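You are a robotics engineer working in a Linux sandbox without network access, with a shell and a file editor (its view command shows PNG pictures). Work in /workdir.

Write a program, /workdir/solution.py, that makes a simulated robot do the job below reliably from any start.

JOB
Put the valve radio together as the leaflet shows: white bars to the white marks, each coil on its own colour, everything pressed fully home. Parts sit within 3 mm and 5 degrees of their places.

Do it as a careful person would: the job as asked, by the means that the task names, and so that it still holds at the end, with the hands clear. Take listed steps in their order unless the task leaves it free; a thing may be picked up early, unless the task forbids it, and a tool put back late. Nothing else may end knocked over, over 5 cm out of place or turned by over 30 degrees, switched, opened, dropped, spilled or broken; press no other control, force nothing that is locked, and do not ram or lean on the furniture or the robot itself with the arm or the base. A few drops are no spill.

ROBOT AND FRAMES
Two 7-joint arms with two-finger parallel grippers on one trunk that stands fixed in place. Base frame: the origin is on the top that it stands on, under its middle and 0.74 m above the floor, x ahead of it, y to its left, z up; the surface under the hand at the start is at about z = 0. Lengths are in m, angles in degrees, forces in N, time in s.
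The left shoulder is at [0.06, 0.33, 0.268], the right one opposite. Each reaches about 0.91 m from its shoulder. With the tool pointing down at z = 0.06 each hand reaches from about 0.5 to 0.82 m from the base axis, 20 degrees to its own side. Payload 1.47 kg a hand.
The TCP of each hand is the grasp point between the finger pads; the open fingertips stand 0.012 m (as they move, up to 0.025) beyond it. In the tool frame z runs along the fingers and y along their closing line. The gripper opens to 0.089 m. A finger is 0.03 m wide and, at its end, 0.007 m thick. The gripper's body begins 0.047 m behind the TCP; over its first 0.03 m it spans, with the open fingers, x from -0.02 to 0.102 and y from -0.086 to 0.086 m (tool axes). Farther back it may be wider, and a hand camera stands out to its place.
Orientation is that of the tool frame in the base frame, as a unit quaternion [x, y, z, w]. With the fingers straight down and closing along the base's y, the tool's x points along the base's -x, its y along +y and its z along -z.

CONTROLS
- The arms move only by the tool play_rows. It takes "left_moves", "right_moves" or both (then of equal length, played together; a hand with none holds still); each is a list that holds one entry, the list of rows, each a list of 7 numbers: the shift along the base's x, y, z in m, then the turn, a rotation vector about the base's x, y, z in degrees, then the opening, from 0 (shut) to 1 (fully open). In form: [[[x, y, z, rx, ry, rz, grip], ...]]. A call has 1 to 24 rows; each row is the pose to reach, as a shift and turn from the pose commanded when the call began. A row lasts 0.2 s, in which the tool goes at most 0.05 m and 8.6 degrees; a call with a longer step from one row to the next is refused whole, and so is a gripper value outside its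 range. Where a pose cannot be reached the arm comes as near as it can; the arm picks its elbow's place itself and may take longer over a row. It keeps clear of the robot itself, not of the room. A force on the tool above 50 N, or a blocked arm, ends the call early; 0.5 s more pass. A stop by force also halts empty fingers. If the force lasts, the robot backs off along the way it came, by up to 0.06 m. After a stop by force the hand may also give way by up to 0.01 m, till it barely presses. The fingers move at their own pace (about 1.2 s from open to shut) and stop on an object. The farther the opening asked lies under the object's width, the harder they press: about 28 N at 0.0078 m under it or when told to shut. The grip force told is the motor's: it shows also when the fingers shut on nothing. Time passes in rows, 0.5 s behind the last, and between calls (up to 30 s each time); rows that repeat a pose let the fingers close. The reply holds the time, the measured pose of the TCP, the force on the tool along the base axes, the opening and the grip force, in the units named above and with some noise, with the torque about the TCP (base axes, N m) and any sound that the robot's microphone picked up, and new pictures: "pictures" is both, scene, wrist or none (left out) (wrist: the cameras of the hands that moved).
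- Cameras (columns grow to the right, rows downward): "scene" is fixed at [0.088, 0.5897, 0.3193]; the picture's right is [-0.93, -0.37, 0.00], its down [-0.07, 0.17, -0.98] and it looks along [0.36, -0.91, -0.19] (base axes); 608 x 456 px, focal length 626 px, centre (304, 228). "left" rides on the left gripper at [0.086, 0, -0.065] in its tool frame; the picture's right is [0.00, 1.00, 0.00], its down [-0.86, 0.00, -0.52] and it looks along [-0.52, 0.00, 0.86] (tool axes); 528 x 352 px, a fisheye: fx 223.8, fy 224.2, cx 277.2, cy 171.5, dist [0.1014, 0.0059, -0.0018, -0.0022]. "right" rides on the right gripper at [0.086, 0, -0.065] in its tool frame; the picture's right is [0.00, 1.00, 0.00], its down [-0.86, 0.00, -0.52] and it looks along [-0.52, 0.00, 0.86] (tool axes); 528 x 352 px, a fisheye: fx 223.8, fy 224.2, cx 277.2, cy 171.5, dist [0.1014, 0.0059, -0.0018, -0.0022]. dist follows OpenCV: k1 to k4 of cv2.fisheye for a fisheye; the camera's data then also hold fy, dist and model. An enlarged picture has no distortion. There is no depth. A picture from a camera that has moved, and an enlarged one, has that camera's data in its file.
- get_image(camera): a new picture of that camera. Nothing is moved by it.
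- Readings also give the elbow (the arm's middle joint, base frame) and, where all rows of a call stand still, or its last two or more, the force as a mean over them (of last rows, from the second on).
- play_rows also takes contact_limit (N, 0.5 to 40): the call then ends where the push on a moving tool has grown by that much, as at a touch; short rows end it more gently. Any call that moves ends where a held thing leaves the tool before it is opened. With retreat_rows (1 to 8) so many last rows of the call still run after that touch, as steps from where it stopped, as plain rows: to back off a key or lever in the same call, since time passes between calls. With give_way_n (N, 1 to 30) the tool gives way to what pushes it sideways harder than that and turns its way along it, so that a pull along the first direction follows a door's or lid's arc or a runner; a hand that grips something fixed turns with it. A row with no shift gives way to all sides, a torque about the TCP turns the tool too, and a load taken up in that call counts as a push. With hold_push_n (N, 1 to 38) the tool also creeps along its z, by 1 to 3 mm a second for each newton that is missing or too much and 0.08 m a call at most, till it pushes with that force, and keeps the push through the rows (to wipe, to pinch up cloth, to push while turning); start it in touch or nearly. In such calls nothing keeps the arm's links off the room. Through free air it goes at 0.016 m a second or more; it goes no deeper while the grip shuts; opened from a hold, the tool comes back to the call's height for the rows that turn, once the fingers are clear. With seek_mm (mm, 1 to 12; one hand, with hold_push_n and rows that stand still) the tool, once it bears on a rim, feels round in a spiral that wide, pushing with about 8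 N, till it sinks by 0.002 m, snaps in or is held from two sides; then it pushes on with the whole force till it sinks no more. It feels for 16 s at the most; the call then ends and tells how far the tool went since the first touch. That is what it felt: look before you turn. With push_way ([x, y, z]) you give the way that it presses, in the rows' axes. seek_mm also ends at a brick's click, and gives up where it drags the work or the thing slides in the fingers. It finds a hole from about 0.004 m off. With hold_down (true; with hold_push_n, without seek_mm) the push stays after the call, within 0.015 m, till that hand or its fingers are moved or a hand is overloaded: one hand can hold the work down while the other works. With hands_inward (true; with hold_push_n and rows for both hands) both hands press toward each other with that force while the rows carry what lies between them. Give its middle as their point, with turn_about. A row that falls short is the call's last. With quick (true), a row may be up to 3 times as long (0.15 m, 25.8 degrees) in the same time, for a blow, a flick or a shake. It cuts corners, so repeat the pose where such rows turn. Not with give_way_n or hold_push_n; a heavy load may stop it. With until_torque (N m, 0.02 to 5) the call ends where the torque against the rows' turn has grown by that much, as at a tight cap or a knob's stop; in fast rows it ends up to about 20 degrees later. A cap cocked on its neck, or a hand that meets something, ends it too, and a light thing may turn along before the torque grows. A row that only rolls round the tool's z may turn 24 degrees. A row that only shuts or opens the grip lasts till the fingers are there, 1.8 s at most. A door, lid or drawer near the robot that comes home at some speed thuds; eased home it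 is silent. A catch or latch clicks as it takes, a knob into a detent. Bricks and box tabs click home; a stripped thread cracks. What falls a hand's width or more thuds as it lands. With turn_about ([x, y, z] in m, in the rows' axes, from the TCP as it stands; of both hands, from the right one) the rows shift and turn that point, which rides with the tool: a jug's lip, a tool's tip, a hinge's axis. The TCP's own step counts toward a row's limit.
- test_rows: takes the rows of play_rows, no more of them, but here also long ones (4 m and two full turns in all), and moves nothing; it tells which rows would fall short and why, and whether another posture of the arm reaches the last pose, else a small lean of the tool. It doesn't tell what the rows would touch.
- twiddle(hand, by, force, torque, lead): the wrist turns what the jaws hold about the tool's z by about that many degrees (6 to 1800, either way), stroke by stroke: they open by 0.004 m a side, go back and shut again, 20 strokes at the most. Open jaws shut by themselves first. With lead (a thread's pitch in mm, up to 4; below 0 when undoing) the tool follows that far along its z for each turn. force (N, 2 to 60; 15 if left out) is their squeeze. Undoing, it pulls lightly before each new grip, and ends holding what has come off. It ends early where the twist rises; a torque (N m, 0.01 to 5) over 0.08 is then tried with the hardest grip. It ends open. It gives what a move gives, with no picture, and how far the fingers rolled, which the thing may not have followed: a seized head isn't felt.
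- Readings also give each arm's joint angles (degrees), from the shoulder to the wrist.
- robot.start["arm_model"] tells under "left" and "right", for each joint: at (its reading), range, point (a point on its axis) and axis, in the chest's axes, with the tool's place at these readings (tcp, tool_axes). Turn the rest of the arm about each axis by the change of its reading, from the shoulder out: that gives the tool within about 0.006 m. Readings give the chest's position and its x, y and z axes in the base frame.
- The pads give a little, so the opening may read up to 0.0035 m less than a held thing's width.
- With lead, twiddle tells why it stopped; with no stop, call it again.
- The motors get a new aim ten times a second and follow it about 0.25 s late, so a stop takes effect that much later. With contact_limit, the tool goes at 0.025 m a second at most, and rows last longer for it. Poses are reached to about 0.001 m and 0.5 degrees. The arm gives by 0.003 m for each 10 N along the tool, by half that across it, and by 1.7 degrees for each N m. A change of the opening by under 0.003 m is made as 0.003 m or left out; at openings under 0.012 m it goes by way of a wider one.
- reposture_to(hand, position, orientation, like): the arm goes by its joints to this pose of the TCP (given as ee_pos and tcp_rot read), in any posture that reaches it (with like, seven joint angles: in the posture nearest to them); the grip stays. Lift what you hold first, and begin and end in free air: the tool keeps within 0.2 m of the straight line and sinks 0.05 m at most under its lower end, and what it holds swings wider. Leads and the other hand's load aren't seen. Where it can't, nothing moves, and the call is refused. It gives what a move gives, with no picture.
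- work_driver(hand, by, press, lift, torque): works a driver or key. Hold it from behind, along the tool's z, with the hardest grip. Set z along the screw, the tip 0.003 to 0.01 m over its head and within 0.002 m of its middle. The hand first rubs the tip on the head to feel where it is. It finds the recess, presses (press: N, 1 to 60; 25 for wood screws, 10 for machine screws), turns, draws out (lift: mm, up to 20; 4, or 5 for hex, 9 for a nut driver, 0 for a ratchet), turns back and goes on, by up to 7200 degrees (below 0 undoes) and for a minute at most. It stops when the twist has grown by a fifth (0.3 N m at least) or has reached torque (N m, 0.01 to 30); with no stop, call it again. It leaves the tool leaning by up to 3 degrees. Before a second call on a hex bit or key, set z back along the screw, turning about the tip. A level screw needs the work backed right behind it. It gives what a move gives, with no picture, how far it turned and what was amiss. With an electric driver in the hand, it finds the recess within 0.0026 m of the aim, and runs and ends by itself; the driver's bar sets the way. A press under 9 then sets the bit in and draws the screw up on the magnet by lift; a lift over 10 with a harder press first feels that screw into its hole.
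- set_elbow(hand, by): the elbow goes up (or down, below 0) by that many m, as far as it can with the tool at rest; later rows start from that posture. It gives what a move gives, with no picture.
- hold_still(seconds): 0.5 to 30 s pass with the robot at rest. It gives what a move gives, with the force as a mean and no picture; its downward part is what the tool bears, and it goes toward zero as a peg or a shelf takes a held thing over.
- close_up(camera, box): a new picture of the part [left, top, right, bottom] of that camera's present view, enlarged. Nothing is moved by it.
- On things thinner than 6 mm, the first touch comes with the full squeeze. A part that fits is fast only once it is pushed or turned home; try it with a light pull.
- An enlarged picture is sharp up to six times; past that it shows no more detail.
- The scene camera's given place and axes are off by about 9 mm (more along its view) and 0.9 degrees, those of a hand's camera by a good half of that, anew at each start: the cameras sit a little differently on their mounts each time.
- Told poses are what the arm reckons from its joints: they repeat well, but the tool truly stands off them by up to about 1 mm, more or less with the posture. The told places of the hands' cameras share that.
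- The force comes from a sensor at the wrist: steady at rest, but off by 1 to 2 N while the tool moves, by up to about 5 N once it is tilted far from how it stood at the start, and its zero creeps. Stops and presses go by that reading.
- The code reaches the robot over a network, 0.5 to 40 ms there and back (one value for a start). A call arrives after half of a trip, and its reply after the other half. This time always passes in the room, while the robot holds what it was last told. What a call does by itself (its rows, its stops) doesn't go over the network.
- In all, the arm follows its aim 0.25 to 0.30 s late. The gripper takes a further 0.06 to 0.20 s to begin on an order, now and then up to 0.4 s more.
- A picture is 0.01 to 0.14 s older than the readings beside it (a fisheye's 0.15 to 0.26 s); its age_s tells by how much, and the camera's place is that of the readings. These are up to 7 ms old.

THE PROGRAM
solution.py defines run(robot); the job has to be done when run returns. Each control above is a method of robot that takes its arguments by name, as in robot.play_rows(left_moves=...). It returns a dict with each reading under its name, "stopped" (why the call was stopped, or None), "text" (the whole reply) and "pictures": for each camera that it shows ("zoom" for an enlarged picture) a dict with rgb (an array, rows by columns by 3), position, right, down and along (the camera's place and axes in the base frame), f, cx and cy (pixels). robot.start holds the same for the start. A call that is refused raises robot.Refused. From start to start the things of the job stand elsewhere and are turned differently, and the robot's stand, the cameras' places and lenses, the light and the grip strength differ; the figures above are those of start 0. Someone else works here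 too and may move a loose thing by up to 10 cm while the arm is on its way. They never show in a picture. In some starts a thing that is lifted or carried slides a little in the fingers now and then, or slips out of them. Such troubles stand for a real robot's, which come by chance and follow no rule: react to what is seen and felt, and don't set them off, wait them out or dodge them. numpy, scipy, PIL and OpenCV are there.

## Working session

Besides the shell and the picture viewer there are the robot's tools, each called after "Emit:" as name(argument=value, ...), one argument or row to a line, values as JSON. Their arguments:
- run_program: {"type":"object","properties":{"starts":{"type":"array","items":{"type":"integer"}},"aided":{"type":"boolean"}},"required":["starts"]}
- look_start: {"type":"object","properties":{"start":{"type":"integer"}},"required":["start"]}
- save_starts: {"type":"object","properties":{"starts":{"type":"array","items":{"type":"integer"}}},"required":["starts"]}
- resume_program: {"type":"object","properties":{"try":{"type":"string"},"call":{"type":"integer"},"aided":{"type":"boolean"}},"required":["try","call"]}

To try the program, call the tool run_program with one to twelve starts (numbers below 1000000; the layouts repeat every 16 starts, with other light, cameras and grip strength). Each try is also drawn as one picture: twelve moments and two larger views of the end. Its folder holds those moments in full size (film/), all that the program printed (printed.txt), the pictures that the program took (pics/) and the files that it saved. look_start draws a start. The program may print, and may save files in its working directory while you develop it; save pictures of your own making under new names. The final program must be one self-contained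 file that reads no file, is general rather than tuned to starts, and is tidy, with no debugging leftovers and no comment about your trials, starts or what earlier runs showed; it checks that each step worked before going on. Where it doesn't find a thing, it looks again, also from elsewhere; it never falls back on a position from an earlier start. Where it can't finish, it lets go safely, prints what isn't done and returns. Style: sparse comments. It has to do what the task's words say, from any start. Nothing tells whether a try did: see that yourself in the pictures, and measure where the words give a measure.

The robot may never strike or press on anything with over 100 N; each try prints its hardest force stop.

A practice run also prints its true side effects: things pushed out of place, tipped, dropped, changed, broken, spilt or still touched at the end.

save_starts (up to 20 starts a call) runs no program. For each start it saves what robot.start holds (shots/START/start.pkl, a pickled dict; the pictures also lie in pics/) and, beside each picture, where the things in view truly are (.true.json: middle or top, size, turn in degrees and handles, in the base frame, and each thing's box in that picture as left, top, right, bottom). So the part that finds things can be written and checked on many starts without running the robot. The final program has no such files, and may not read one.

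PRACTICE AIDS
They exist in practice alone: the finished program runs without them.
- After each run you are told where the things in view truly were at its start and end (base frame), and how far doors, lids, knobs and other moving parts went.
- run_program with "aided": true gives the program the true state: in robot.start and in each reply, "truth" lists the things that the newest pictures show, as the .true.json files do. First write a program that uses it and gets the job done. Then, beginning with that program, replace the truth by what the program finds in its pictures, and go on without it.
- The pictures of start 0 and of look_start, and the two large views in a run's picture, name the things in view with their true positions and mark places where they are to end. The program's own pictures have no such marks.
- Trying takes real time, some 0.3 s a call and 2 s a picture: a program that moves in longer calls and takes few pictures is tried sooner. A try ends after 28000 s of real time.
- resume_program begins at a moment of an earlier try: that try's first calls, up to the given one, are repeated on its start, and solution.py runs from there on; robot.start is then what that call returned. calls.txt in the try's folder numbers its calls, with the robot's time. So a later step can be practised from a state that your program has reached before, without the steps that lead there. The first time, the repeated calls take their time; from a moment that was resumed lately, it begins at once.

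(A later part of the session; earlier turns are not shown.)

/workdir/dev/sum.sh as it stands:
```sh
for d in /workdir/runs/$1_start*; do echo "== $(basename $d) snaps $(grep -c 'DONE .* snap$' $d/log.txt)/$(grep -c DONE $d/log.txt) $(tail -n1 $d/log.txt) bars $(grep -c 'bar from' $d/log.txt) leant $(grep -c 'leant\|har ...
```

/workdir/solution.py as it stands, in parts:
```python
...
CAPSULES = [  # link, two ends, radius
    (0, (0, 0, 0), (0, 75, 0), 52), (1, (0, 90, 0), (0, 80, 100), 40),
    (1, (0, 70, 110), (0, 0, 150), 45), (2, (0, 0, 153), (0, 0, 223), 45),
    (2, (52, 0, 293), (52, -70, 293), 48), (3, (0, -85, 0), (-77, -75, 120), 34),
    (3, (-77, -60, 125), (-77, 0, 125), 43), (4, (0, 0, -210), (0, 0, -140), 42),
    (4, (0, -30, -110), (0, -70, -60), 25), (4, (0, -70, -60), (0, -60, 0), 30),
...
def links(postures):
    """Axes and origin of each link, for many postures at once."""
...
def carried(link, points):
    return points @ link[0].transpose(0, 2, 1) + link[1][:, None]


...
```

Emit:
run_program(
  starts=[64,65,66,67,68,69,70,71,72,73,74,75],
)

```text
start 64: the program ran to its end; ended at 1037 s after 731 calls; force stops 3, the hardest at 50 N; side effects: none; picture: runs/020_start64/film.png
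truly, at the start (base frame, m): radio chassis middle [0.323, -0.065, 0.028], turned -90.0 degrees; small valve middle [0.346, -0.267, 0.055], turned 88.0 degrees; small valve middle [0.341, -0.392, 0.055], turned 88.0 degrees; small valve middle [0.339, -0.452, 0.055], turned 88.0 degrees; big valve middle [0.344, -0.329, 0.068], turned 88.0 degrees; red coil middle [0.282, -0.326, 0.042], turned 88.0 degrees; green coil middle [0.277, -0.45, 0.042], turned 88.0 degrees; screening can middle [0.415, -0.368, 0.037], turned 90.0 degrees; screening can middle [0.497, -0.447, 0.037], turned 92.0 degrees; brown crystal middle [0.279, -0.39, 0.03], turned 88.0 degrees; yellow voltage plug middle [0.284, -0.264, 0.025], turned 88.0 degrees; small cream knob middle [0.414, -0.236, 0.01], turned 113.0 degrees; big black knob middle [0.41, -0.302, 0.01], turned 92.0 degrees; small cream knob middle [0.461, -0.205, 0.01], turned 63.0 degrees; leaflet middle [0.604, -0.177, 0.133], turned -86.0 degrees; valve block middle [0.311, -0.358, 0.01], turned -92.0 degrees
truly, at the end (base frame, m): radio chassis middle [0.323, -0.065, 0.028], turned -90.0 degrees; small valve middle [0.378, 0.038, 0.08], turned 90.0 degrees; small valve middle [0.378, -0.094, 0.08], turned 90.0 degrees; small valve middle [0.378, -0.028, 0.08], turned 90.0 degrees; big valve middle [0.378, -0.164, 0.093], turned 90.0 degrees; red coil middle [0.323, 0.03, 0.072], turned 90.0 degrees; green coil middle [0.323, -0.047, 0.072], turned 90.0 degrees; screening can middle [0.323, 0.03, 0.079], turned 90.0 degrees; screening can middle [0.323, -0.047, 0.079], turned 126.0 degrees; brown crystal middle [0.323, -0.115, 0.055], turned 90.0 degrees; yellow voltage plug middle [0.323, -0.17, 0.05], turned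 -90.0 degrees; small cream knob middle [0.266, -0.163, 0.055], turned -81.0 degrees; big black knob middle [0.266, -0.077, 0.055], turned 92.0 degrees; small cream knob middle [0.266, 0.027, 0.055], turned 163.0 degrees; teal cell middle [0.27, 0.242, 0.038], turned 160.0 degrees; teal cell middle [0.27, 0.2, 0.038], turned 90.0 degrees

start 65: the program ran to its end; ended at 1046 s after 738 calls; force stops 1, the hardest at 50 N; side effects: none; picture: runs/020_start65/film.png
truly, at the start (base frame, m): radio chassis middle [0.323, -0.065, 0.028], turned -90.0 degrees; small valve middle [0.296, -0.281, 0.055], turned 90.0 degrees; small valve middle [0.295, -0.407, 0.055], turned 90.0 degrees; small valve middle [0.295, -0.467, 0.055], turned 90.0 degrees; big valve middle [0.296, -0.343, 0.068], turned 90.0 degrees; red coil middle [0.234, -0.343, 0.042], turned 90.0 degrees; green coil middle [0.233, -0.467, 0.042], turned 90.0 degrees; screening can middle [0.449, -0.384, 0.037], turned 100.0 degrees; screening can middle [0.438, -0.469, 0.037], turned 63.0 degrees; brown crystal middle [0.233, -0.407, 0.03], turned 90.0 degrees; yellow voltage plug middle [0.234, -0.281, 0.025], turned 90.0 degrees; small cream knob middle [0.374, -0.241, 0.01], turned 103.0 degrees; big black knob middle [0.427, -0.295, 0.01], turned 84.0 degrees; small cream knob middle [0.467, -0.134, 0.01], turned 55.0 degrees; leaflet middle [0.608, -0.135, 0.133], turned -90.0 degrees; valve block middle [0.265, -0.374, 0.01], turned -90.0 degrees
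truly, at the end (base frame, m): radio chassis middle [0.323, -0.065, 0.028], turned -90.0 degrees; small valve middle [0.378, 0.038, 0.08], turned 90.0 degrees; small valve middle [0.378, -0.028, 0.08], turned 90.0 degrees; small valve middle [0.378, -0.094, 0.08], turned 90.0 degrees; big valve middle [0.378, -0.164, 0.093], turned 90.0 degrees; red coil middle [0.323, 0.03, 0.072], turned 90.0 degrees; screening can middle [0.323, 0.03, 0.079], turned 100.0 degrees; screening can middle [0.323, -0.047, 0.079], turned 133.0 degrees; brown crystal middle [0.323, -0.115, 0.055], turned -90.0 degrees; yellow voltage plug middle [0.323, -0.17, 0.05], turned -90.0 degrees; small cream knob middle [0.266, -0.163, 0.055], turned -95.0 degrees; big black knob middle [0.266, -0.077, 0.055], turned 83.0 degrees; small cream knob middle [0.266, 0.027, 0.055], turned 162.0 degrees; teal cell middle [0.27, 0.242, 0.038], turned 160.0 degrees; teal cell middle [0.27, 0.2, 0.038], turned 90.0 degrees; teal cell middle [0.316, 0.242, 0.038], turned -60.0 degrees

start 66: the program ran to its end; ended at 1066 s after 764 calls; force stops 0; side effects: none; picture: runs/020_start66/film.png
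truly, at the start (base frame, m): radio chassis middle [0.323, -0.065, 0.028], turned -90.0 degrees; small valve middle [0.303, -0.261, 0.055], turned 89.0 degrees; small valve middle [0.299, -0.387, 0.055], turned 89.0 degrees; small valve middle [0.298, -0.447, 0.055], turned 89.0 degrees; big valve middle [0.301, -0.323, 0.068], turned 89.0 degrees; red coil middle [0.239, -0.322, 0.042], turned 89.0 degrees; green coil middle [0.236, -0.446, 0.042], turned 89.0 degrees; screening can middle [0.411, -0.384, 0.037], turned 94.0 degrees; screening can middle [0.38, -0.455, 0.037], turned 76.0 degrees; brown crystal middle [0.237, -0.386, 0.03], turned 89.0 degrees; yellow voltage plug middle [0.241, -0.26, 0.025], turned 89.0 degrees; small cream knob middle [0.398, -0.238, 0.01], turned 92.0 degrees; big black knob middle [0.405, -0.299, 0.01], turned 82.0 degrees; small cream knob middle [0.47, -0.168, 0.01], turned 91.0 degrees; valve block middle [0.269, -0.353, 0.01], turned -91.0 degrees; teal cell middle [0.316, 0.158, 0.038], turned 10.0 degrees
truly, at the end (base frame, m): radio chassis middle [0.323, -0.065, 0.028], turned -90.0 degrees; small valve middle [0.378, 0.038, 0.08], turned 90.0 degrees; small valve middle [0.378, -0.094, 0.08], turned 90.0 degrees; small valve middle [0.378, -0.028, 0.08], turned 90.0 degrees; big valve middle [0.378, -0.164, 0.093], turned 90.0 degrees; red coil middle [0.323, 0.03, 0.072], turned 90.0 degrees; green coil middle [0.323, -0.047, 0.072], turned 90.0 degrees; screening can middle [0.323, 0.03, 0.079], turned 94.0 degrees; screening can middle [0.323, -0.047, 0.079], turned 146.0 degrees; brown crystal middle [0.323, -0.115, 0.055], turned -90.0 degrees; yellow voltage plug middle [0.323, -0.17, 0.05], turned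 -90.0 degrees; small cream knob middle [0.266, 0.027, 0.055], turned -178.0 degrees; big black knob middle [0.266, -0.077, 0.055], turned 81.0 degrees; small cream knob middle [0.266, -0.163, 0.055], turned 130.0 degrees; teal cell middle [0.27, 0.242, 0.038], turned 160.0 degrees; teal cell middle [0.27, 0.2, 0.038], turned 90.0 degrees

start 67: the program ran to its end; ended at 1079 s after 768 calls; force stops 0; side effects: none; picture: runs/020_start67/film.png
truly, at the start (base frame, m): radio chassis middle [0.273, -0.215, 0.028], turned -90.0 degrees; small valve middle [0.145, -0.429, 0.055], turned 118.0 degrees; small valve middle [0.203, -0.54, 0.055], turned 118.0 degrees; small valve middle [0.231, -0.594, 0.055], turned 118.0 degrees; big valve middle [0.173, -0.484, 0.068], turned 118.0 degrees; red coil middle [0.118, -0.512, 0.042], turned 118.0 degrees; green coil middle [0.176, -0.622, 0.042], turned 118.0 degrees; screening can middle [0.313, -0.461, 0.037], turned 88.0 degrees; screening can middle [0.411, -0.577, 0.037], turned 79.0 degrees; brown crystal middle [0.148, -0.569, 0.03], turned 118.0 degrees; yellow voltage plug middle [0.09, -0.457, 0.025], turned 118.0 degrees; small cream knob middle [0.41, -0.276, 0.01], turned 105.0 degrees; big black knob middle [0.387, -0.449, 0.01], turned 60.0 degrees; small cream knob middle [0.408, -0.373, 0.01], turned 66.0 degrees; teal cell middle [0.266, 0.008, 0.038], turned 10.0 degrees; green contact board middle [0.36, 0.05, 0.021], turned -90.0 degrees
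truly, at the end (base frame, m): radio chassis middle [0.273, -0.215, 0.028], turned -90.0 degrees; small valve middle [0.328, -0.244, 0.08], turned 90.0 degrees; small valve middle [0.328, -0.178, 0.08], turned 90.0 degrees; small valve middle [0.328, -0.112, 0.08], turned 90.0 degrees; big valve middle [0.328, -0.314, 0.093], turned 90.0 degrees; screening can middle [0.273, -0.12, 0.079], turned 88.0 degrees; screening can middle [0.273, -0.197, 0.079], turned 77.0 degrees; brown crystal middle [0.273, -0.265, 0.055], turned -90.0 degrees; yellow voltage plug middle [0.273, -0.32, 0.05], turned 90.0 degrees; small cream knob middle [0.216, -0.313, 0.055], turned 25.0 degrees; big black knob middle [0.216, -0.227, 0.055], turned 117.0 degrees; small cream knob middle [0.216, -0.123, 0.055], turned 66.0 degrees; teal cell middle [0.22, 0.092, 0.038], turned 160.0 degrees; teal cell middle [0.22, 0.05, 0.038], turned 90.0 degrees; teal cell middle [0.266, 0.092, 0.038], turned -60.0 degrees; teal cell middle [0.266, 0.05, 0.038], turned 80.0 degrees

start 68: the program ran to its end; ended at 1018 s after 722 calls; force stops 0; side effects: none; picture: runs/020_start68/film.png
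truly, at the start (base frame, m): radio chassis middle [0.323, -0.165, 0.028], turned -90.0 degrees; small valve middle [0.29, -0.417, 0.055], turned 65.0 degrees; small valve middle [0.237, -0.531, 0.055], turned 65.0 degrees; small valve middle [0.211, -0.585, 0.055], turned 65.0 degrees; big valve middle [0.264, -0.473, 0.068], turned 65.0 degrees; red coil middle [0.208, -0.447, 0.042], turned 65.0 degrees; green coil middle [0.155, -0.559, 0.042], turned 65.0 degrees; screening can middle [0.453, -0.473, 0.037], turned 91.0 degrees; screening can middle [0.445, -0.584, 0.037], turned 121.0 degrees; brown crystal middle [0.18, -0.505, 0.03], turned 65.0 degrees; yellow voltage plug middle [0.234, -0.391, 0.025], turned 65.0 degrees; small cream knob middle [0.457, -0.268, 0.01], turned 78.0 degrees; big black knob middle [0.384, -0.45, 0.01], turned 66.0 degrees; small cream knob middle [0.441, -0.344, 0.01], turned 121.0 degrees; leaflet middle [0.602, -0.332, 0.133], turned -93.0 degrees; teal cell middle [0.316, 0.058, 0.038], turned 10.0 degrees
truly, at the end (base frame, m): radio chassis middle [0.323, -0.165, 0.028], turned -90.0 degrees; small valve middle [0.378, -0.062, 0.08], turned 90.0 degrees; small valve middle [0.378, -0.128, 0.08], turned 90.0 degrees; small valve middle [0.378, -0.194, 0.08], turned 90.0 degrees; big valve middle [0.378, -0.264, 0.093], turned 90.0 degrees; red coil middle [0.323, -0.07, 0.072], turned 90.0 degrees; screening can middle [0.323, -0.07, 0.079], turned 91.0 degrees; screening can middle [0.323, -0.147, 0.079], turned -169.0 degrees; brown crystal middle [0.323, -0.215, 0.055], turned -90.0 degrees; yellow voltage plug middle [0.323, -0.27, 0.05], turned -90.0 degrees; small cream knob middle [0.266, -0.263, 0.055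], turned 88.0 degrees; big black knob middle [0.266, -0.177, 0.055], turned 66.0 degrees; small cream knob middle [0.266, -0.073, 0.055], turned 119.0 degrees; teal cell middle [0.27, 0.142, 0.038], turned 160.0 degrees; teal cell middle [0.27, 0.1, 0.038], turned 90.0 degrees; teal cell middle [0.316, 0.142, 0.038], turned -60.0 degrees

start 69: the program ran to its end; ended at 1382 s after 936 calls; force stops 0; side effects: none; picture: runs/020_start69/film.png
truly, at the start (base frame, m): radio chassis middle [0.323, -0.065, 0.028], turned -90.0 degrees; small valve middle [0.219, -0.294, 0.055], turned 103.0 degrees; small valve middle [0.248, -0.417, 0.055], turned 103.0 degrees; small valve middle [0.262, -0.475, 0.055], turned 103.0 degrees; big valve middle [0.234, -0.355, 0.068], turned 103.0 degrees; red coil middle [0.173, -0.369, 0.042], turned 103.0 degrees; green coil middle [0.202, -0.489, 0.042], turned 103.0 degrees; screening can middle [0.356, -0.341, 0.037], turned 122.0 degrees; screening can middle [0.389, -0.467, 0.037], turned 75.0 degrees; brown crystal middle [0.188, -0.431, 0.03], turned 103.0 degrees; yellow voltage plug middle [0.159, -0.308, 0.025], turned 103.0 degrees; small cream knob middle [0.332, -0.275, 0.01], turned 118.0 degrees; big black knob middle [0.454, -0.317, 0.01], turned 86.0 degrees; small cream knob middle [0.439, -0.169, 0.01], turned 84.0 degrees; valve block middle [0.211, -0.392, 0.01], turned -77.0 degrees; leaflet middle [0.602, -0.125, 0.133], turned -88.0 degrees
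truly, at the end (base frame, m): radio chassis middle [0.323, -0.065, 0.028], turned -90.0 degrees; small valve middle [0.378, -0.094, 0.08], turned 90.0 degrees; small valve middle [0.378, -0.028, 0.08], turned 90.0 degrees; small valve middle [0.378, 0.038, 0.08], turned 90.0 degrees; big valve middle [0.378, -0.164, 0.093], turned 90.0 degrees; red coil middle [0.323, 0.03, 0.072], turned 90.0 degrees; green coil middle [0.323, -0.047, 0.072], turned 90.0 degrees; screening can middle [0.323, 0.03, 0.079], turned 113.0 degrees; screening can middle [0.323, -0.047, 0.079], turned 155.0 degrees; brown crystal middle [0.323, -0.115, 0.055], turned -90.0 degrees; yellow voltage plug middle [0.243, -0.533, 0.008], turned 62.0 degrees; small cream knob middle [0.266, 0.027, 0.055], turned 117.0 degrees; big black knob middle [0.266, -0.077, 0.055], turned 87.0 degrees; small cream knob middle [0.266, -0.163, 0.055], turned 128.0 degrees; teal cell middle [0.27, 0.242, 0.038], turned 160.0 degrees; teal cell middle [0.27, 0.2, 0.038], turned 90.0 degrees
Not done: plug at (0, -105) on the chassis: it is not in sight

start 70: the program ran to its end; ended at 1026 s after 757 calls; force stops 0; side effects: none; picture: runs/020_start70/film.png
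truly, at the start (base frame, m): radio chassis middle [0.323, -0.065, 0.028], turned -90.0 degrees; small valve middle [0.287, -0.308, 0.055], turned 82.0 degrees; small valve middle [0.269, -0.433, 0.055], turned 82.0 degrees; small valve middle [0.261, -0.492, 0.055], turned 82.0 degrees; big valve middle [0.278, -0.369, 0.068], turned 82.0 degrees; red coil middle [0.217, -0.36, 0.042], turned 82.0 degrees; green coil middle [0.199, -0.483, 0.042], turned 82.0 degrees; screening can middle [0.464, -0.359, 0.037], turned 86.0 degrees; screening can middle [0.368, -0.362, 0.037], turned 99.0 degrees; brown crystal middle [0.208, -0.424, 0.03], turned 82.0 degrees; yellow voltage plug middle [0.226, -0.299, 0.025], turned 82.0 degrees; small cream knob middle [0.368, -0.3, 0.01], turned 84.0 degrees; big black knob middle [0.455, -0.182, 0.01], turned 100.0 degrees; small cream knob middle [0.438, -0.24, 0.01], turned 81.0 degrees; leaflet middle [0.617, -0.197, 0.133], turned -93.0 degrees; valve block middle [0.243, -0.395, 0.01], turned -98.0 degrees
truly, at the end (base frame, m): radio chassis middle [0.323, -0.065, 0.028], turned -90.0 degrees; small valve middle [0.378, 0.038, 0.08], turned 90.0 degrees; small valve middle [0.378, -0.028, 0.08], turned 90.0 degrees; small valve middle [0.378, -0.094, 0.08], turned 90.0 degrees; big valve middle [0.378, -0.164, 0.093], turned 90.0 degrees; red coil middle [0.323, 0.03, 0.072], turned 90.0 degrees; screening can middle [0.323, 0.03, 0.079], turned 87.0 degrees; screening can middle [0.323, -0.047, 0.079], turned 98.0 degrees; brown crystal middle [0.323, -0.115, 0.055], turned -90.0 degrees; yellow voltage plug middle [0.323, -0.17, 0.05], turned -90.0 degrees; small cream knob middle [0.267, -0.221, 0.012],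 turned 150.0 degrees; big black knob middle [0.266, -0.077, 0.055], turned 138.0 degrees; small cream knob middle [0.266, 0.027, 0.055], turned 79.0 degrees; teal cell middle [0.27, 0.242, 0.038], turned 160.0 degrees; teal cell middle [0.27, 0.2, 0.038], turned 90.0 degrees; teal cell middle [0.316, 0.242, 0.038], turned -60.0 degrees
Not done: cream knob at (-57, -98) on the chassis: it is not in sight

start 71: the program ran to its end; ended at 1052 s after 740 calls; force stops 1, the hardest at 50 N; side effects: none; picture: runs/020_start71/film.png
truly, at the start (base frame, m): radio chassis middle [0.323, -0.065, 0.028], turned -90.0 degrees; small valve middle [0.305, -0.294, 0.055], turned 71.0 degrees; small valve middle [0.264, -0.413, 0.055], turned 71.0 degrees; small valve middle [0.245, -0.47, 0.055], turned 71.0 degrees; big valve middle [0.285, -0.352, 0.068], turned 71.0 degrees; red coil middle [0.226, -0.332, 0.042], turned 71.0 degrees; green coil middle [0.186, -0.45, 0.042], turned 71.0 degrees; screening can middle [0.441, -0.384, 0.037], turned 69.0 degrees; screening can middle [0.425, -0.483, 0.037], turned 81.0 degrees; brown crystal middle [0.205, -0.393, 0.03], turned 71.0 degrees; yellow voltage plug middle [0.246, -0.274, 0.025], turned 71.0 degrees; small cream knob middle [0.451, -0.11, 0.01], turned 110.0 degrees; big black knob middle [0.407, -0.309, 0.01], turned 121.0 degrees; small cream knob middle [0.464, -0.294, 0.01], turned 85.0 degrees; teal cell middle [0.316, 0.158, 0.038], turned 10.0 degrees; teal cell middle [0.27, 0.158, 0.038], turned -130.0 degrees
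truly, at the end (base frame, m): radio chassis middle [0.323, -0.065, 0.028], turned -90.0 degrees; small valve middle [0.378, 0.038, 0.08], turned 90.0 degrees; small valve middle [0.378, -0.028, 0.08], turned 90.0 degrees; small valve middle [0.378, -0.094, 0.08], turned 90.0 degrees; big valve middle [0.378, -0.164, 0.093], turned 90.0 degrees; red coil middle [0.323, 0.03, 0.072], turned 90.0 degrees; green coil middle [0.323, -0.047, 0.072], turned 90.0 degrees; screening can middle [0.323, 0.03, 0.079], turned 67.0 degrees; screening can middle [0.323, -0.047, 0.079], turned 151.0 degrees; brown crystal middle [0.323, -0.115, 0.055], turned -90.0 degrees; yellow voltage plug middle [0.323, -0.17, 0.05], turned -90.0 degrees; small cream knob middle [0.266, -0.163, 0.055], turned 102.0 degrees; big black knob middle [0.266, -0.077, 0.055], turned 121.0 degrees; small cream knob middle [0.266, 0.027, 0.055], turned -172.0 degrees; teal cell middle [0.27, 0.242, 0.038], turned 160.0 degrees; teal cell middle [0.27, 0.2, 0.038], turned 90.0 degrees

start 72: the program ran to its end; ended at 1023 s after 732 calls; force stops 0; side effects: none; picture: runs/020_start72/film.png
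truly, at the start (base frame, m): radio chassis middle [0.323, -0.065, 0.028], turned -90.0 degrees; small valve middle [0.343, -0.285, 0.055], turned 91.0 degrees; small valve middle [0.346, -0.411, 0.055], turned 91.0 degrees; small valve middle [0.347, -0.471, 0.055], turned 91.0 degrees; big valve middle [0.344, -0.347, 0.068], turned 91.0 degrees; red coil middle [0.282, -0.348, 0.042], turned 91.0 degrees; green coil middle [0.285, -0.472, 0.042], turned 91.0 degrees; screening can middle [0.434, -0.363, 0.037], turned 80.0 degrees; screening can middle [0.482, -0.445, 0.037], turned 115.0 degrees; brown crystal middle [0.284, -0.412, 0.03], turned 91.0 degrees; yellow voltage plug middle [0.281, -0.286, 0.025], turned 91.0 degrees; small cream knob middle [0.457, -0.132, 0.01], turned 61.0 degrees; big black knob middle [0.43, -0.288, 0.01], turned 90.0 degrees; small cream knob middle [0.409, -0.233, 0.01], turned 75.0 degrees; leaflet middle [0.609, -0.14, 0.133], turned -94.0 degrees; valve block middle [0.314, -0.378, 0.01], turned -89.0 degrees
truly, at the end (base frame, m): radio chassis middle [0.323, -0.065, 0.028], turned -90.0 degrees; small valve middle [0.378, 0.038, 0.08], turned 90.0 degrees; small valve middle [0.378, -0.028, 0.08], turned 90.0 degrees; small valve middle [0.378, -0.094, 0.08], turned 90.0 degrees; big valve middle [0.378, -0.164, 0.093], turned 90.0 degrees; red coil middle [0.323, 0.03, 0.072], turned 90.0 degrees; green coil middle [0.323, -0.047, 0.072], turned 90.0 degrees; screening can middle [0.323, 0.03, 0.079], turned 80.0 degrees; screening can middle [0.323, -0.047, 0.079], turned 139.0 degrees; brown crystal middle [0.323, -0.115, 0.055], turned 90.0 degrees; yellow voltage plug middle [0.323, -0.17, 0.05], turned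 -90.0 degrees; small cream knob middle [0.266, 0.027, 0.055], turned 162.0 degrees; big black knob middle [0.266, -0.077, 0.055], turned 90.0 degrees; small cream knob middle [0.266, -0.163, 0.055], turned -164.0 degrees; teal cell middle [0.27, 0.242, 0.038], turned 160.0 degrees; teal cell middle [0.27, 0.2, 0.038], turned 90.0 degrees

start 73: the program ran to its end; ended at 1006 s after 731 calls; force stops 2, the hardest at 50 N; side effects: none; picture: runs/020_start73/film.png
truly, at the start (base frame, m): radio chassis middle [0.323, -0.065, 0.028], turned -90.0 degrees; small valve middle [0.327, -0.306, 0.055], turned 90.0 degrees; small valve middle [0.326, -0.432, 0.055], turned 90.0 degrees; small valve middle [0.326, -0.492, 0.055], turned 90.0 degrees; big valve middle [0.326, -0.368, 0.068], turned 90.0 degrees; red coil middle [0.264, -0.368, 0.042], turned 90.0 degrees; green coil middle [0.264, -0.492, 0.042], turned 90.0 degrees; screening can middle [0.454, -0.377, 0.037], turned 64.0 degrees; screening can middle [0.406, -0.481, 0.037], turned 94.0 degrees; brown crystal middle [0.264, -0.432, 0.03], turned 90.0 degrees; yellow voltage plug middle [0.265, -0.306, 0.025], turned 90.0 degrees; small cream knob middle [0.474, -0.168, 0.01], turned 104.0 degrees; big black knob middle [0.44, -0.307, 0.01], turned 104.0 degrees; small cream knob middle [0.417, -0.249, 0.01], turned 96.0 degrees; valve block middle [0.295, -0.399, 0.01], turned -90.0 degrees; leaflet middle [0.612, -0.255, 0.133], turned -87.0 degrees
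truly, at the end (base frame, m): radio chassis middle [0.323, -0.065, 0.028], turned -90.0 degrees; small valve middle [0.378, 0.038, 0.08], turned 90.0 degrees; small valve middle [0.378, -0.028, 0.08], turned 90.0 degrees; small valve middle [0.378, -0.094, 0.08], turned 90.0 degrees; big valve middle [0.378, -0.164, 0.093], turned 90.0 degrees; red coil middle [0.323, 0.03, 0.072], turned 90.0 degrees; screening can middle [0.323, 0.03, 0.079], turned 64.0 degrees; screening can middle [0.323, -0.047, 0.079], turned 163.0 degrees; brown crystal middle [0.323, -0.115, 0.055], turned 90.0 degrees; yellow voltage plug middle [0.323, -0.17, 0.05], turned -90.0 degrees; small cream knob middle [0.266, -0.163, 0.055], turned 124.0 degrees; big black knob middle [0.266, -0.077, 0.055], turned 103.0 degrees; small cream knob middle [0.266, 0.027, 0.055], turned 96.0 degrees; teal cell middle [0.27, 0.242, 0.038], turned 160.0 degrees; teal cell middle [0.27, 0.2, 0.038], turned 90.0 degrees; teal cell middle [0.316, 0.242, 0.038], turned -60.0 degrees

start 74: the program ran to its end; ended at 1053 s after 740 calls; force stops 1, the hardest at 50 N; side effects: none; picture: runs/020_start74/film.png
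truly, at the start (base frame, m): radio chassis middle [0.323, -0.065, 0.028], turned -90.0 degrees; small valve middle [0.343, -0.281, 0.055], turned 85.0 degrees; small valve middle [0.332, -0.407, 0.055], turned 85.0 degrees; small valve middle [0.326, -0.466, 0.055], turned 85.0 degrees; big valve middle [0.337, -0.343, 0.068], turned 85.0 degrees; red coil middle [0.276, -0.337, 0.042], turned 85.0 degrees; green coil middle [0.264, -0.461, 0.042], turned 85.0 degrees; screening can middle [0.42, -0.38, 0.037], turned 64.0 degrees; screening can middle [0.503, -0.474, 0.037], turned 93.0 degrees; brown crystal middle [0.27, -0.401, 0.03], turned 85.0 degrees; yellow voltage plug middle [0.281, -0.276, 0.025], turned 85.0 degrees; small cream knob middle [0.449, -0.183, 0.01], turned 84.0 degrees; big black knob middle [0.438, -0.299, 0.01], turned 89.0 degrees; small cream knob middle [0.424, -0.249, 0.01], turned 101.0 degrees; leaflet middle [0.597, -0.179, 0.133], turned -92.0 degrees; teal cell middle [0.316, 0.158, 0.038], turned 10.0 degrees
truly, at the end (base frame, m): radio chassis middle [0.323, -0.065, 0.028], turned -90.0 degrees; small valve middle [0.378, 0.038, 0.08], turned 90.0 degrees; small valve middle [0.378, -0.028, 0.08], turned 90.0 degrees; small valve middle [0.378, -0.094, 0.08], turned 90.0 degrees; big valve middle [0.378, -0.164, 0.093], turned 90.0 degrees; red coil middle [0.323, 0.03, 0.072], turned 90.0 degrees; green coil middle [0.323, -0.047, 0.072], turned 90.0 degrees; screening can middle [0.323, 0.03, 0.079], turned 74.0 degrees; screening can middle [0.323, -0.047, 0.079], turned -132.0 degrees; brown crystal middle [0.323, -0.115, 0.055], turned 90.0 degrees; yellow voltage plug middle [0.323, -0.17, 0.05], turned -90.0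 degrees; small cream knob middle [0.266, -0.163, 0.055], turned -156.0 degrees; big black knob middle [0.266, -0.077, 0.055], turned 90.0 degrees; small cream knob middle [0.266, 0.027, 0.055], turned 102.0 degrees; teal cell middle [0.27, 0.242, 0.038], turned 160.0 degrees; teal cell middle [0.27, 0.2, 0.038], turned 90.0 degrees

start 75: the program ran to its end; ended at 1151 s after 785 calls; force stops 0; side effects: none; picture: runs/020_start75/film.png
truly, at the start (base frame, m): radio chassis middle [0.273, -0.215, 0.028], turned -90.0 degrees; small valve middle [0.122, -0.43, 0.055], turned 113.0 degrees; small valve middle [0.172, -0.546, 0.055], turned 113.0 degrees; small valve middle [0.195, -0.601, 0.055], turned 113.0 degrees; big valve middle [0.146, -0.487, 0.068], turned 113.0 degrees; red coil middle [0.089, -0.512, 0.042], turned 113.0 degrees; green coil middle [0.138, -0.625, 0.042], turned 113.0 degrees; screening can middle [0.389, -0.522, 0.037], turned 77.0 degrees; screening can middle [0.37, -0.629, 0.037], turned 71.0 degrees; brown crystal middle [0.115, -0.57, 0.03], turned 113.0 degrees; yellow voltage plug middle [0.065, -0.455, 0.025], turned 113.0 degrees; small cream knob middle [0.341, -0.389, 0.01], turned 74.0 degrees; big black knob middle [0.294, -0.506, 0.01], turned 95.0 degrees; small cream knob middle [0.292, -0.401, 0.01], turned 109.0 degrees; green contact board middle [0.36, 0.05, 0.021], turned -90.0 degrees; board rest middle [0.36, 0.05, 0.007], turned -90.0 degrees
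truly, at the end (base frame, m): radio chassis middle [0.273, -0.215, 0.028], turned -90.0 degrees; small valve middle [0.328, -0.244, 0.08], turned 90.0 degrees; small valve middle [0.328, -0.178, 0.08], turned 90.0 degrees; small valve middle [0.328, -0.112, 0.08], turned 90.0 degrees; big valve middle [0.328, -0.314, 0.093], turned 90.0 degrees; screening can middle [0.273, -0.12, 0.079], turned 75.0 degrees; screening can middle [0.273, -0.197, 0.079], turned 148.0 degrees; brown crystal middle [0.273, -0.265, 0.055], turned -90.0 degrees; yellow voltage plug middle [0.273, -0.32, 0.05], turned 90.0 degrees; small cream knob middle [0.216, -0.313, 0.055], turned -176.0 degrees; big black knob middle [0.216, -0.227, 0.055], turned 155.0 degrees; small cream knob middle [0.216, -0.123, 0.055], turned 108.0 degrees; teal cell middle [0.22, 0.092, 0.038], turned 160.0 degrees; teal cell middle [0.22, 0.05, 0.038], turned 90.0 degrees; teal cell middle [0.266, 0.092, 0.038], turned -60.0 degrees; teal cell middle [0.266, 0.05, 0.038], turned 80.0 degrees
```

```bash
cd /workdir && sh dev/sum.sh 020; grep -A16 '^plug plan' runs/020_start69/log.txt | head -24 | cut -c1-190; grep -B12 -m1 'rouble\|TROUBLE' runs/020_start70/log.txt | cut -c1-190; for s in 69 70; do grep -B3 -A1 -i 'left the\|leaves\|slip\|thud' runs/020_start$s/detail.txt | sed 's/tcp_rot=[^]]*\]//; s/ft_torque=[^]]*\]//; s/joint angles=[^]]*\]//' | cut -c1-380 | head -6; done
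```

```text
== 020_start64 snaps 13/13 calls 731 real 1776 cpu 123 MB 359 bars 0 leant 0 room 28.
 MISSED 10.783177977961657;
== 020_start65 snaps 13/13 calls 738 real 1747 cpu 121 MB 359 bars 1 leant 0 room 27.
== 020_start66 snaps 13/13 calls 764 real 1754 cpu 117 MB 358 bars 2 leant 0 room 24.
== 020_start67 snaps 13/13 calls 768 real 1791 cpu 136 MB 361 bars 4 leant 0 room 28.
  refused it found no way there; nothing moved;
== 020_start68 snaps 13/13 calls 722 real 1749 cpu 120 MB 378 bars 0 leant 0 room 29.
TROUBLE it is not where it was;
== 020_start69 snaps 12/12 calls 936 real 2099 cpu 261 MB 453 bars 18 leant 217 room 27.
 MISSED 13.601897036146497;TROUBLE it is not where it was;trouble in hand: the hand was stopped on its way; MISSED 7.390367225958549;TROUBLE the hand was stopped on its way;  HEARD 740 thud;trouble in hand: the arm met something on its way;TROUBLE the arm met something on its way;TROUBLE it is not where it was;TROUBLE it is not in sight;TROUBLE it is not in sight;TROUBLE it is not in sight;
== 020_start70 snaps 12/12 calls 757 real 1728 cpu 125 MB 396 bars 0 leant 0 room 28.
  HEARD 693 thud;trouble in hand: it slipped out of the fingers;TROUBLE it slipped out of the fingers;TROUBLE it is not in sight;TROUBLE it is not in sight;TROUBLE it is not in sight;TROUBLE it is not in sight;TROUBLE it is not in sight;
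== 020_start71 snaps 13/13 calls 740 real 1774 cpu 138 MB 386 bars 0 leant 0 room 28.
TROUBLE it is not where it was;
== 020_start72 snaps 13/13 calls 732 real 1710 cpu 121 MB 360 bars 1 leant 0 room 29.
== 020_start73 snaps 13/13 calls 731 real 1710 cpu 119 MB 361 bars 0 leant 0 room 28.
 MISSED 12.514271867832477; SEEK [-3.15 -2.66  5.19];
== 020_start74 snaps 13/13 calls 740 real 1759 cpu 123 MB 356 bars 1 leant 0 room -30.
 not in reach;
== 020_start75 snaps 13/13 calls 785 real 1867 cpu 160 MB 395 bars 3 leant 0 room 27.
TROUBLE it is not where it was;
plug plan (-180, -25, -7) 0 cost 29 tight 0 0 stops 3 8 lift 169 [ 14. -53.  -0. 157.  -0. 101.   0.]
  jump [ 172. -305.  222.] [ 14. -53.  -0. 157.  -0. 101.   0.] [-1.  0.  1.  0.  0.  0. -0.]
  room [36. 36. 36. 36. 36.]
 locate [ 0.66 -0.39  0.  ] [ 158.98 -308.78   20.65] 13.6 q0.66 
 locate [0.09 0.2  0.  ] [ 159.07 -308.58   20.65] 12.7 q0.56 
  both [1.42 0.1  1.98] [ 160.49 -308.48   22.63] q0.69
 gripped 20.7 [-1.   -0.36 -0.05] [-0.17  0.09 -0.12]
  jump [ 308. -170.  222.] [  25.  -56.   18.  166.   -0.   48. -142.] [-0. -0.  0. -0.  0.  0. -0.]
 chassis [-0.66 -0.73] q0.63
 chassis [0.03 0.05] q0.48
 in hand [-0.93  0.98  2.28] [-0.07  1.96 -0.08] q0.71 at [ 323.84 -169.04  128.13] -179.7 
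trouble in hand: the hand was stopped on its way
  jump [ 172. -305.  222.] [ 14. -53.  -0. 157.  -0. 101.   0.] [-0. -0.  0.  0.  0.  0. -0.]
 chassis [0. 0.] q0.00
 chassis [-0.09  0.06] q0.57
 in hand [ 1.07 -1.03  1.68] [-0.09 -0.71  0.29] q0.69 at [ 160.59 -307.68  128.19] 12.9 
   push [0.58 0.23 7.49] [-0.2 -0.2  0.6] -2
--
plug plan (-180, -25, -7) 0 cost 58 tight 0 0 stops 2 8 lift 169 [ 13. -52.  -1. 157.  -0. 101.   0.]
  jump [ 173. -305.  222.] [ 13. -52.  -1. 157.  -0. 101.   0.] [-0. -0.  0.  0.  0. -0. -0.]
  room [36. 36. 36. 36. 36.]
 locate [ 0.93 -0.32  0.  ] [ 160.45 -308.73   20.65] 14.3 q0.68 
 locate [-0.11  0.58  0.  ] [ 160.34 -308.15   20.65] 13.4 q0.57 
  both [ 0.08 -0.5  -0.03] [ 160.42 -308.65   20.62] q0.59
   push [ 0.04 -1.19 -0.51] [-2.1 -4.9 27. ] 0
   push [-0.06 -1.29 -0.61] [-1.6 -5.4 29.8] 0
   push [-0.06 -1.29 -0.61] [-1.2 -4.5 31.6] 0
 DONE -0.6 snap
cream knob plan (-140, 0, 0) -110 cost 2 tight 0 0 stops 0 2 lift 190 [  7. -32.  -1. 147.  -1.  64. -34.]
  jump [ 368. -300.  219.] [  7. -32.  -1. 147.  -1.  64. -34.] [ 0. -0. -0.  0. -0.  0. -0.]
  room [36. 36. 36. 36. 36.]
 locate [ 0.72 -0.01  0.  ] [ 368.85 -300.22    0.17] 0.0 q0.90 
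 locate [-0.25  0.3   0.  ] [ 368.6  -299.92    0.17] 0.0 q0.73 
  both [ 0.14 -0.17 -0.02] [ 368.74 -300.1     0.15] q0.73
 gripped 23.900000000000002 [-0.54 -0.1  -0.05] [-0.22 -0.08  0.24]
  HEARD 693 thud
trouble in hand: it slipped out of the fingers
737 hold_still {'seconds': 0.5} -> ee_pos=[0.1737, -0.3053, 0.0531]  contact_force=[0.8, -0.4, -0.5]  width=0.0207  1051.8 ['hardest press of base, trunk or arm so far: 58 N', 'stops so far: 3']
738 play_rows {'right_moves': ([0.0, 0.0, 0.024, 0.0, 0.0, 0.0, 0.0], 6)} -> ee_pos=[0.1742, -0.3047, 0.0771]  contact_force=[0.8, -0.1, -0.8]  width=0.0207  1053.5 ['hardest press of base, trunk or arm so far: 58 N', 'stops so far: 3']
739 play_rows {'right_moves': ([0.0, 0.0, 0.1454, 0.0, 0.0, 0.0, 0.0], 9)} -> ee_pos=[0.1748, -0.3055, 0.2221]  contact_force=[0.7, -0.3, -0.9]  width=0.0207  1055.9 ['hardest press of base, trunk or arm so far: 58 N', 'stops so far: 3']
740 reposture_to {'hand': 'right', 'position': [0.308, -0.17, 0.222], 'like': [24.896, -55.914, 18.105, 166.227, -0.228, 48.178, -142.0], 'orientation': [-0.001, 0.976, -0.0, 0.216]} -> ee_pos=[0.2237, -0.2776, 0.2076]  contact_force=[0.2, -0.5, -0.2]  width=0.0  1057.6 ['heard: thud', 'hardest press of base, trunk or arm so far: 58 N', 'stops so far: 3', 'stopped (right hand):
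741 hold_still {'seconds': 0.5} -> ee_pos=[0.2234, -0.2781, 0.2073]  contact_force=[0.0, -0.3, -0.3]  width=0.0  1058.6 ['hardest press of base, trunk or arm so far: 58 N', 'stops so far: 3']
690 play_rows {'right_moves': ([0.0, 0.0, 0.0, 0.0, 0.0, 0.0, 0.0], 2)} -> ee_pos=[0.3682, -0.3002, 0.0291]  contact_force=[0.3, 0.0, 0.7]  width=0.0239  936.9 []
691 hold_still {'seconds': 0.5} -> ee_pos=[0.3682, -0.3002, 0.0291]  contact_force=[0.1, -0.3, 0.6]  width=0.0239  937.9 []
692 play_rows {'right_moves': ([0.0, 0.0, 0.024, 0.0, 0.0, 0.0, 0.0], 6)} -> ee_pos=[0.3691, -0.2998, 0.0533]  contact_force=[0.0, 0.0, 0.7]  width=0.0239  939.7 []
693 play_rows {'right_moves': ([0.0, 0.0, 0.1658, 0.0, 0.0, 0.0, 0.0], 10)} -> ee_pos=[0.3686, -0.3, 0.2104]  contact_force=[0.8, -0.2, 0.6]  width=0.0  941.8 ['heard: thud', 'stopped in row 9 (right hand): the held thing left the tool; the commanded pose is now the measured one']
694 play_rows {'right_moves': ([0.002, 0.0002, 0.0, 0.0, 0.0, 0.0, 0.0], 2)} -> ee_pos=[0.371, -0.2998, 0.2102]  contact_force=[0.3, -0.2, 0.4]  width=0.0  942.7 []
```

```bash
cd /workdir && cat > dev/d.sh <<'EOF'
# usage: d.sh run from to
sed -n "$2,$3p" /workdir/runs/$1/detail.txt | sed "s/tcp_rot=[^]]*\]//; s/ft_torque=[^]]*\]//; s/{'right_moves': //; s/'orientation': [^]]*\]//; s/'hand': 'right', //; s/ee_pos=//; s/contact_force=/F/; s/joint angles=/q/; s/'hardest press of base, trunk or arm so far: /HP/; s/'stops so far[^']*'//; s/; the commanded pose is now the measured one//; s/, /,/g; s/  */ /g" | cut -c1-${4:-330}
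EOF
grep -n 'stopped\|leant\|out of reach' runs/020_start69/detail.txt | cut -d: -f1 | tr '\n' ' '; n=$(grep -n -m1 'hardest press' runs/020_start69/detail.txt | cut -d: -f1); sh dev/d.sh 020_start69 $((n-4)) $((n+3)) 420; grep -B16 -A3 -m1 MISSED runs/020_start69/log.txt | cut -c1-150
```

```text
91 106 145 162 199 216 287 304 370 388 405 443 461 570 625 644 678 680 681 694 740 817 830 863 909 674 hold_still {'seconds': 0.5} -> [0.309,-0.17,0.1622] F[-1.0,-0.5,0.2] width=0.0207 q[24.8,-49.9,21.0,173.8,-0.3,34.6,-138.5] 961.3 []
675 close_up {'camera': 'right','box': [183,62,376,255]} -> None ['2.46 times; it has an f,cx and cy of its own']
676 close_up {'camera': 'left','box': [255,167,345,257]} -> None ['5.57 times; it has an f,cx and cy of its own']
677 play_rows ([-0.003,-0.0009,0.0011,-0.0337,-1.9639,-0.107,0.0],2)} -> [0.3067,-0.1712,0.1636] F[-0.8,-0.7,0.1] width=0.0207 q[25.2,-52.2,22.4,175.1,-0.4,34.5,-136.7] 963.8 []
678 play_rows ([-0.0004,0.0004,-0.0683,-0.1451,-0.25,0.1311,0.0],8)} -> [0.3075,-0.1723,0.164] F[-0.9,-0.5,0.0] width=0.0207 q[36.3,-49.7,6.3,174.5,-21.7,36.4,-122.7] 965.0 ['the right forearm leant on something,up to 62 N',HP40 N',,'stopped in row 1 (right hand): the arm was blocked (forearm on something outside)']
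679 hold_still {'seconds': 0.5} -> [0.3075,-0.1722,0.1641] F[-0.9,-0.5,-0.1] width=0.0207 q[36.3,-49.8,6.4,174.5,-21.6,36.4,-122.7] 966.0 [HP40 N',]
680 play_rows ([0.0,0.0,0.024,0.0,0.0,0.0,0.0],6)} -> [0.3064,-0.1751,0.1661] F[-0.8,-0.6,0.0] width=0.0207 q[32.9,-50.6,11.3,174.2,-15.7,37.4,-127.0] 967.9 ['the right forearm leant on something,up to 53 N',HP52 N',,'stopped in row 3 (right hand): the arm was blocked (forearm on something outside)']
681 play_rows ([0.0,0.0,0.0563,0.0,0.0,0.0,0.0],4)} -> [0.3066,-0.1774,0.1983] F[-0.8,-0.5,0.0] width=0.0207 q[30.2,-54.6,14.4,170.2,-9.4,44.9,-133.4] 970.2 ['the right forearm leant on something,up to 59 N',HP58 N',,'stopped in row 4 (right hand): the arm was blocked']
  jump [328.  31. 246.] [  -3.   25.   57.   95.    0.   93. -134.] [-1.  1.  1.  0. -1.  0.  1.]
 chassis [0.36 0.2 ] q0.83
 chassis [0.  0.1] q0.55
 key 0.2 q0.45
 in hand [-4.01  0.58  6.73] [-0.15 -0.52 -1.4 ] q0.63 at [321.86  30.51 122.14] 1.2 
 chassis [ 0.53 -0.1 ] q0.79
 chassis [0.02 0.12] q0.57
 key 0.0 q0.50
 in hand [ 0.08 -0.2  -0.04] [-0.25  0.22  0.25] q0.64 at [322.26  29.73 130.16] -0.4 
   push [ 0.89  0.07 13.7 ] [ 0.1 -0.2  0.8] -2
   push [ 0.69  0.07 13.6 ] [ 0.4 -0.6  5.1] -5
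   push [ 0.69  0.27 13.6 ] [-0.3 -1.9  9.8] -2
   push [ 0.89  0.17 13.6 ] [-1.2 -1.6 12.1] 1
   push [ 0.59  0.27 13.6 ] [-0.3 -2.4 14.3] -15
   push [ 0.59 -0.03 13.6 ] [-0.4 -1.3 14.2] 2
   push [ 0.19 -0.33 13.6 ] [ 0.7  0.2 13.3] 10
 MISSED 13.601897036146497
 chassis [ 0.4  -0.09] q0.80
 chassis [-0.    0.09] q0.58
 key 0.1 q0.48
```

```bash
cd /workdir && sh dev/d.sh 020_start69 672 673; sh dev/d.sh 020_start69 682 686; sh dev/d.sh 020_start69 693 694;  python - <<'EOF'
from solution import *
np.set_printoptions(precision=0,suppress=True,linewidth=200)
for q in [36.3,-49.7,6.3,174.5,-21.7,36.4,-122.7],[25.2,-52.2,22.4,175.1,-0.4,34.5,-136.7],[30.2,-54.6,14.4,170.2,-9.4,44.9,-133.4]:
    fr=links(np.array(q))
    for i,a,b,r in CAPSULES[4:]:
        print(i,r,carried(fr[i],np.linspace(a,b,2))[0].ravel(),end=' |')
    print()
EOF
grep -h '^plug plan' -A9 runs/019_start53/log.txt runs/018_start37/log.txt | grep 'plan\|jump' | cut -c1-150; grep -B6 -A6 'not in reach' runs/020_start74/log.txt | cut -c1-170
```

```text
672 reposture_to {'position': [0.308,-0.17,0.222],'like': [24.896,-55.914,18.105,166.227,-0.228,48.178,-142.0],} -> [0.3079,-0.1703,0.2222] F[-0.9,-0.7,0.1] width=0.0207 q[24.7,-56.0,18.2,166.2,0.2,48.3,-142.1] 958.8 []
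673 play_rows ([0.0011,0.0001,-0.06,0.1424,-0.1242,-0.122,0.0],5)} -> [0.3091,-0.1699,0.1622] F[-1.0,-0.7,0.2] width=0.0207 q[24.7,-49.9,21.0,173.8,-0.3,34.7,-138.5] 960.3 []
682 play_rows ([0.0017,0.0011,0.0,0.0,0.0,0.0,0.0],2)} -> [0.3082,-0.1762,0.1983] F[-0.8,-0.8,0.1] width=0.0207 q[30.0,-53.9,14.3,169.9,-9.6,44.5,-133.3] 971.1 [HP58 N',]
683 play_rows ([0.0,0.0,0.024,0.0,0.0,0.0,0.0],6)} -> [0.3084,-0.1763,0.2227] F[-0.8,-0.8,0.0] width=0.0207 q[30.5,-55.5,13.1,166.6,-9.6,49.3,-134.6] 972.8 [HP58 N',]
684 play_rows ([0.0,0.0,0.0001,0.0,0.0,0.0,0.0],2)} -> [0.3084,-0.1763,0.2225] F[-0.8,-0.8,0.1] width=0.0207 q[30.5,-55.5,13.1,166.6,-9.6,49.3,-134.6] 973.8 [HP58 N',]
685 reposture_to {'position': [0.172,-0.305,0.222],'like': [13.546,-52.572,-0.487,156.879,-0.399,100.692,0.0],} -> [0.1715,-0.3055,0.2224] F[0.6,-0.3,-1.0] width=0.0207 q[13.2,-53.0,-0.3,157.0,-0.3,100.7,-0.3] 977.1 [HP58 N',]
686 play_rows ([0.0039,0.0011,-0.0589,-0.5856,2.0072,-0.3672,0.0],4)} -> [0.176,-0.3043,0.1634] F[0.7,-0.4,-0.8] width=0.0207 q[12.9,-46.5,-0.1,164.1,-0.2,89.4,0.0] 978.5 [HP58 N',]
693 hold_still {'seconds': 0.5} -> [0.1758,-0.3051,0.0741] F[0.7,-0.3,-0.8] width=0.0207 q[12.7,-34.2,-0.3,173.8,-0.4,66.7,-0.6] 986.7 [HP58 N',]
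694 play_rows ([0.0,0.0,-0.016,0.0,0.0,0.0,0.0],7),'contact_limit': 4} -> [0.1762,-0.305,0.0658] F[0.5,-0.5,-0.2] width=0.0207 q[12.7,-32.0,-0.3,174.3,-0.4,64.1,-0.6] 988.2 [HP58 N',,"stopped in row 5 (right hand): the force on the tool changed by as much as was asked; the commanded pose now lies on the row's line,as far along a
2 48 [ -97. -438.  497.  -51. -491.  503.] |3 34 [ -41. -502.  504.   61. -403.  498.] |3 43 [  55. -389.  494.   16. -343.  489.] |4 42 [  21. -339.  485.   67. -305.  445.] |4 25 [ 109. -306.  439.  171. -304.  426.] |4 30 [ 171. -304.  426.  203. -268.  388.] |4 40 [ 196. -263.  384.  159. -236.  365.] |5 42 [ 159. -236.  365.  196. -172.  384.] |6 40 [ 194. -172.  387.  249. -172.  280.] |
2 48 [-131. -398.  486.  -89. -450.  507.] |3 34 [ -80. -460.  512.   26. -364.  503.] |3 43 [  20. -351.  496.  -16. -307.  477.] |4 42 [ -10. -304.  474.   42. -277.  435.] |4 25 [  82. -287.  428.  143. -297.  413.] |4 30 [ 143. -297.  413.  182. -267.  377.] |4 40 [ 176. -259.  374.  145. -223.  359.] |5 42 [ 145. -223.  359.  195. -171.  384.] |6 40 [ 194. -171.  387.  248. -171.  280.] |
2 48 [-128. -424.  479.  -85. -478.  493.] |3 34 [ -76. -489.  496.   27. -390.  510.] |3 43 [  22. -376.  504.  -15. -331.  492.] |4 42 [  -9. -327.  489.   44. -293.  459.] |4 25 [  86. -298.  456.  149. -301.  448.] |4 30 [ 149. -301.  448.  188. -265.  418.] |4 40 [ 181. -258.  415.  149. -224.  398.] |5 42 [ 149. -224.  398.  197. -169.  419.] |6 40 [ 196. -169.  422.  249. -173.  314.] |
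plug plan (-180, -25, -7) 0 cost 28 tight 0 0 stops 3 7 lift 170 [ 14. -53.  -1. 157.  -1. 101.   0.]
  jump [ 172. -306.  222.] [ 14. -53.  -1. 157.  -1. 101.   0.] [-1.  0.  1.  0.  0.  0. -0.]
  jump [ 309. -170.  222.] [  25.  -56.   18.  166.   -1.   48. -142.] [-0. -0.  0. -0.  0.  0. -0.]
plug plan -180 0 -25 cost 18 tight 2 0 stops 2 2 lift 171 [ 14. -55.  -1. 158.  -1. 102.   0.]
  jump [ 164. -308.  222.] [ 14. -55.  -1. 158.  -1. 102.   0.] [-0. -0.  0.  0.  0. -0. -0.]
  jump [ 380. -196.  261.] [ 15. -39.  11. 149.  -0.  53.  24.] [-1. -0.  0.  0.  1.  0. -0.]
  jump [ 372. -402.  261.] [  0. -42. -19. 149.   1.  60. -50.] [ 0. -0. -0. -0. -0.  0.  0.]
  jump [ 262. -396.  267.] [ -11.  -53.  -12.  150.    0.   85. -108.] [ 1. -0. -1.  0. -1. -0.  1.]
plug plan -180 0 -25 cost 19 tight 3 0 stops 2 2 lift 171 [ 14. -55.  -1. 158.  -1. 102.   0.]
  jump [ 164. -308.  222.] [ 14. -55.  -1. 158.  -1. 102.   0.] [-1. -0.  0.  0.  0. -0. -0.]
  jump [ 380. -196.  261.] [ 15. -39.  11. 149.  -0.  53.  24.] [-1.  0.  0. -0.  0.  0. -0.]
  jump [ 372. -402.  261.] [  0. -42. -19. 149.   1.  60. -50.] [ 0. -0. -0. -0. -0.  0. -0.]
  jump [ 262. -396.  267.] [ -11.  -53.  -12.  150.    0.   85. -108.] [ 1. -1. -1.  0. -1. -0.  1.]
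   push [ 0.52  0.17 -0.5 ] [-1.9 -2.5 23.2] 0
   push [ 0.42  0.07 -0.5 ] [-0.1 -2.7 24.4] 0
 DONE -0.5 snap
can plan (-100, -10, 0) -30 cost 5 tight 0 0 stops 1 0 lift 190 [-93. -11.  76. 116.   1.  66. -98.]
  jump [ 503. -472.  255.] [-93. -11.  76. 116.   1.  66. -98.] [ 5.  3. -4.  0. -3.  0.  2.]
  room [ 36.  36.  22.  -8. -30.]
 not in reach
can plan (30, 15, 0) 160 cost 11 tight 2 0 stops 0 0 lift 190 [ 40.  13. -58. 103.  -0.  80. 132.]
  jump [ 396. -322.  246.] [  1. -27.   0. 140.   0.  67.  96.] [-1.  0.  1. -0.  0.  0. -0.]
  jump [ 505. -472.  255.] [ 40.  13. -58. 103.  -0.  80. 132.] [-1. -1.  2. -0. -1.  0.  0.]
  room [36. 36. 36. 36. 36.]
 locate [ 0.13 -0.06  0.  ] [ 503.24 -473.34    0.08] 0.0 q0.85 
 locate [ 0.04 -0.31  0.  ] [ 503.28 -473.65    0.08] 0.0 q0.78 
```

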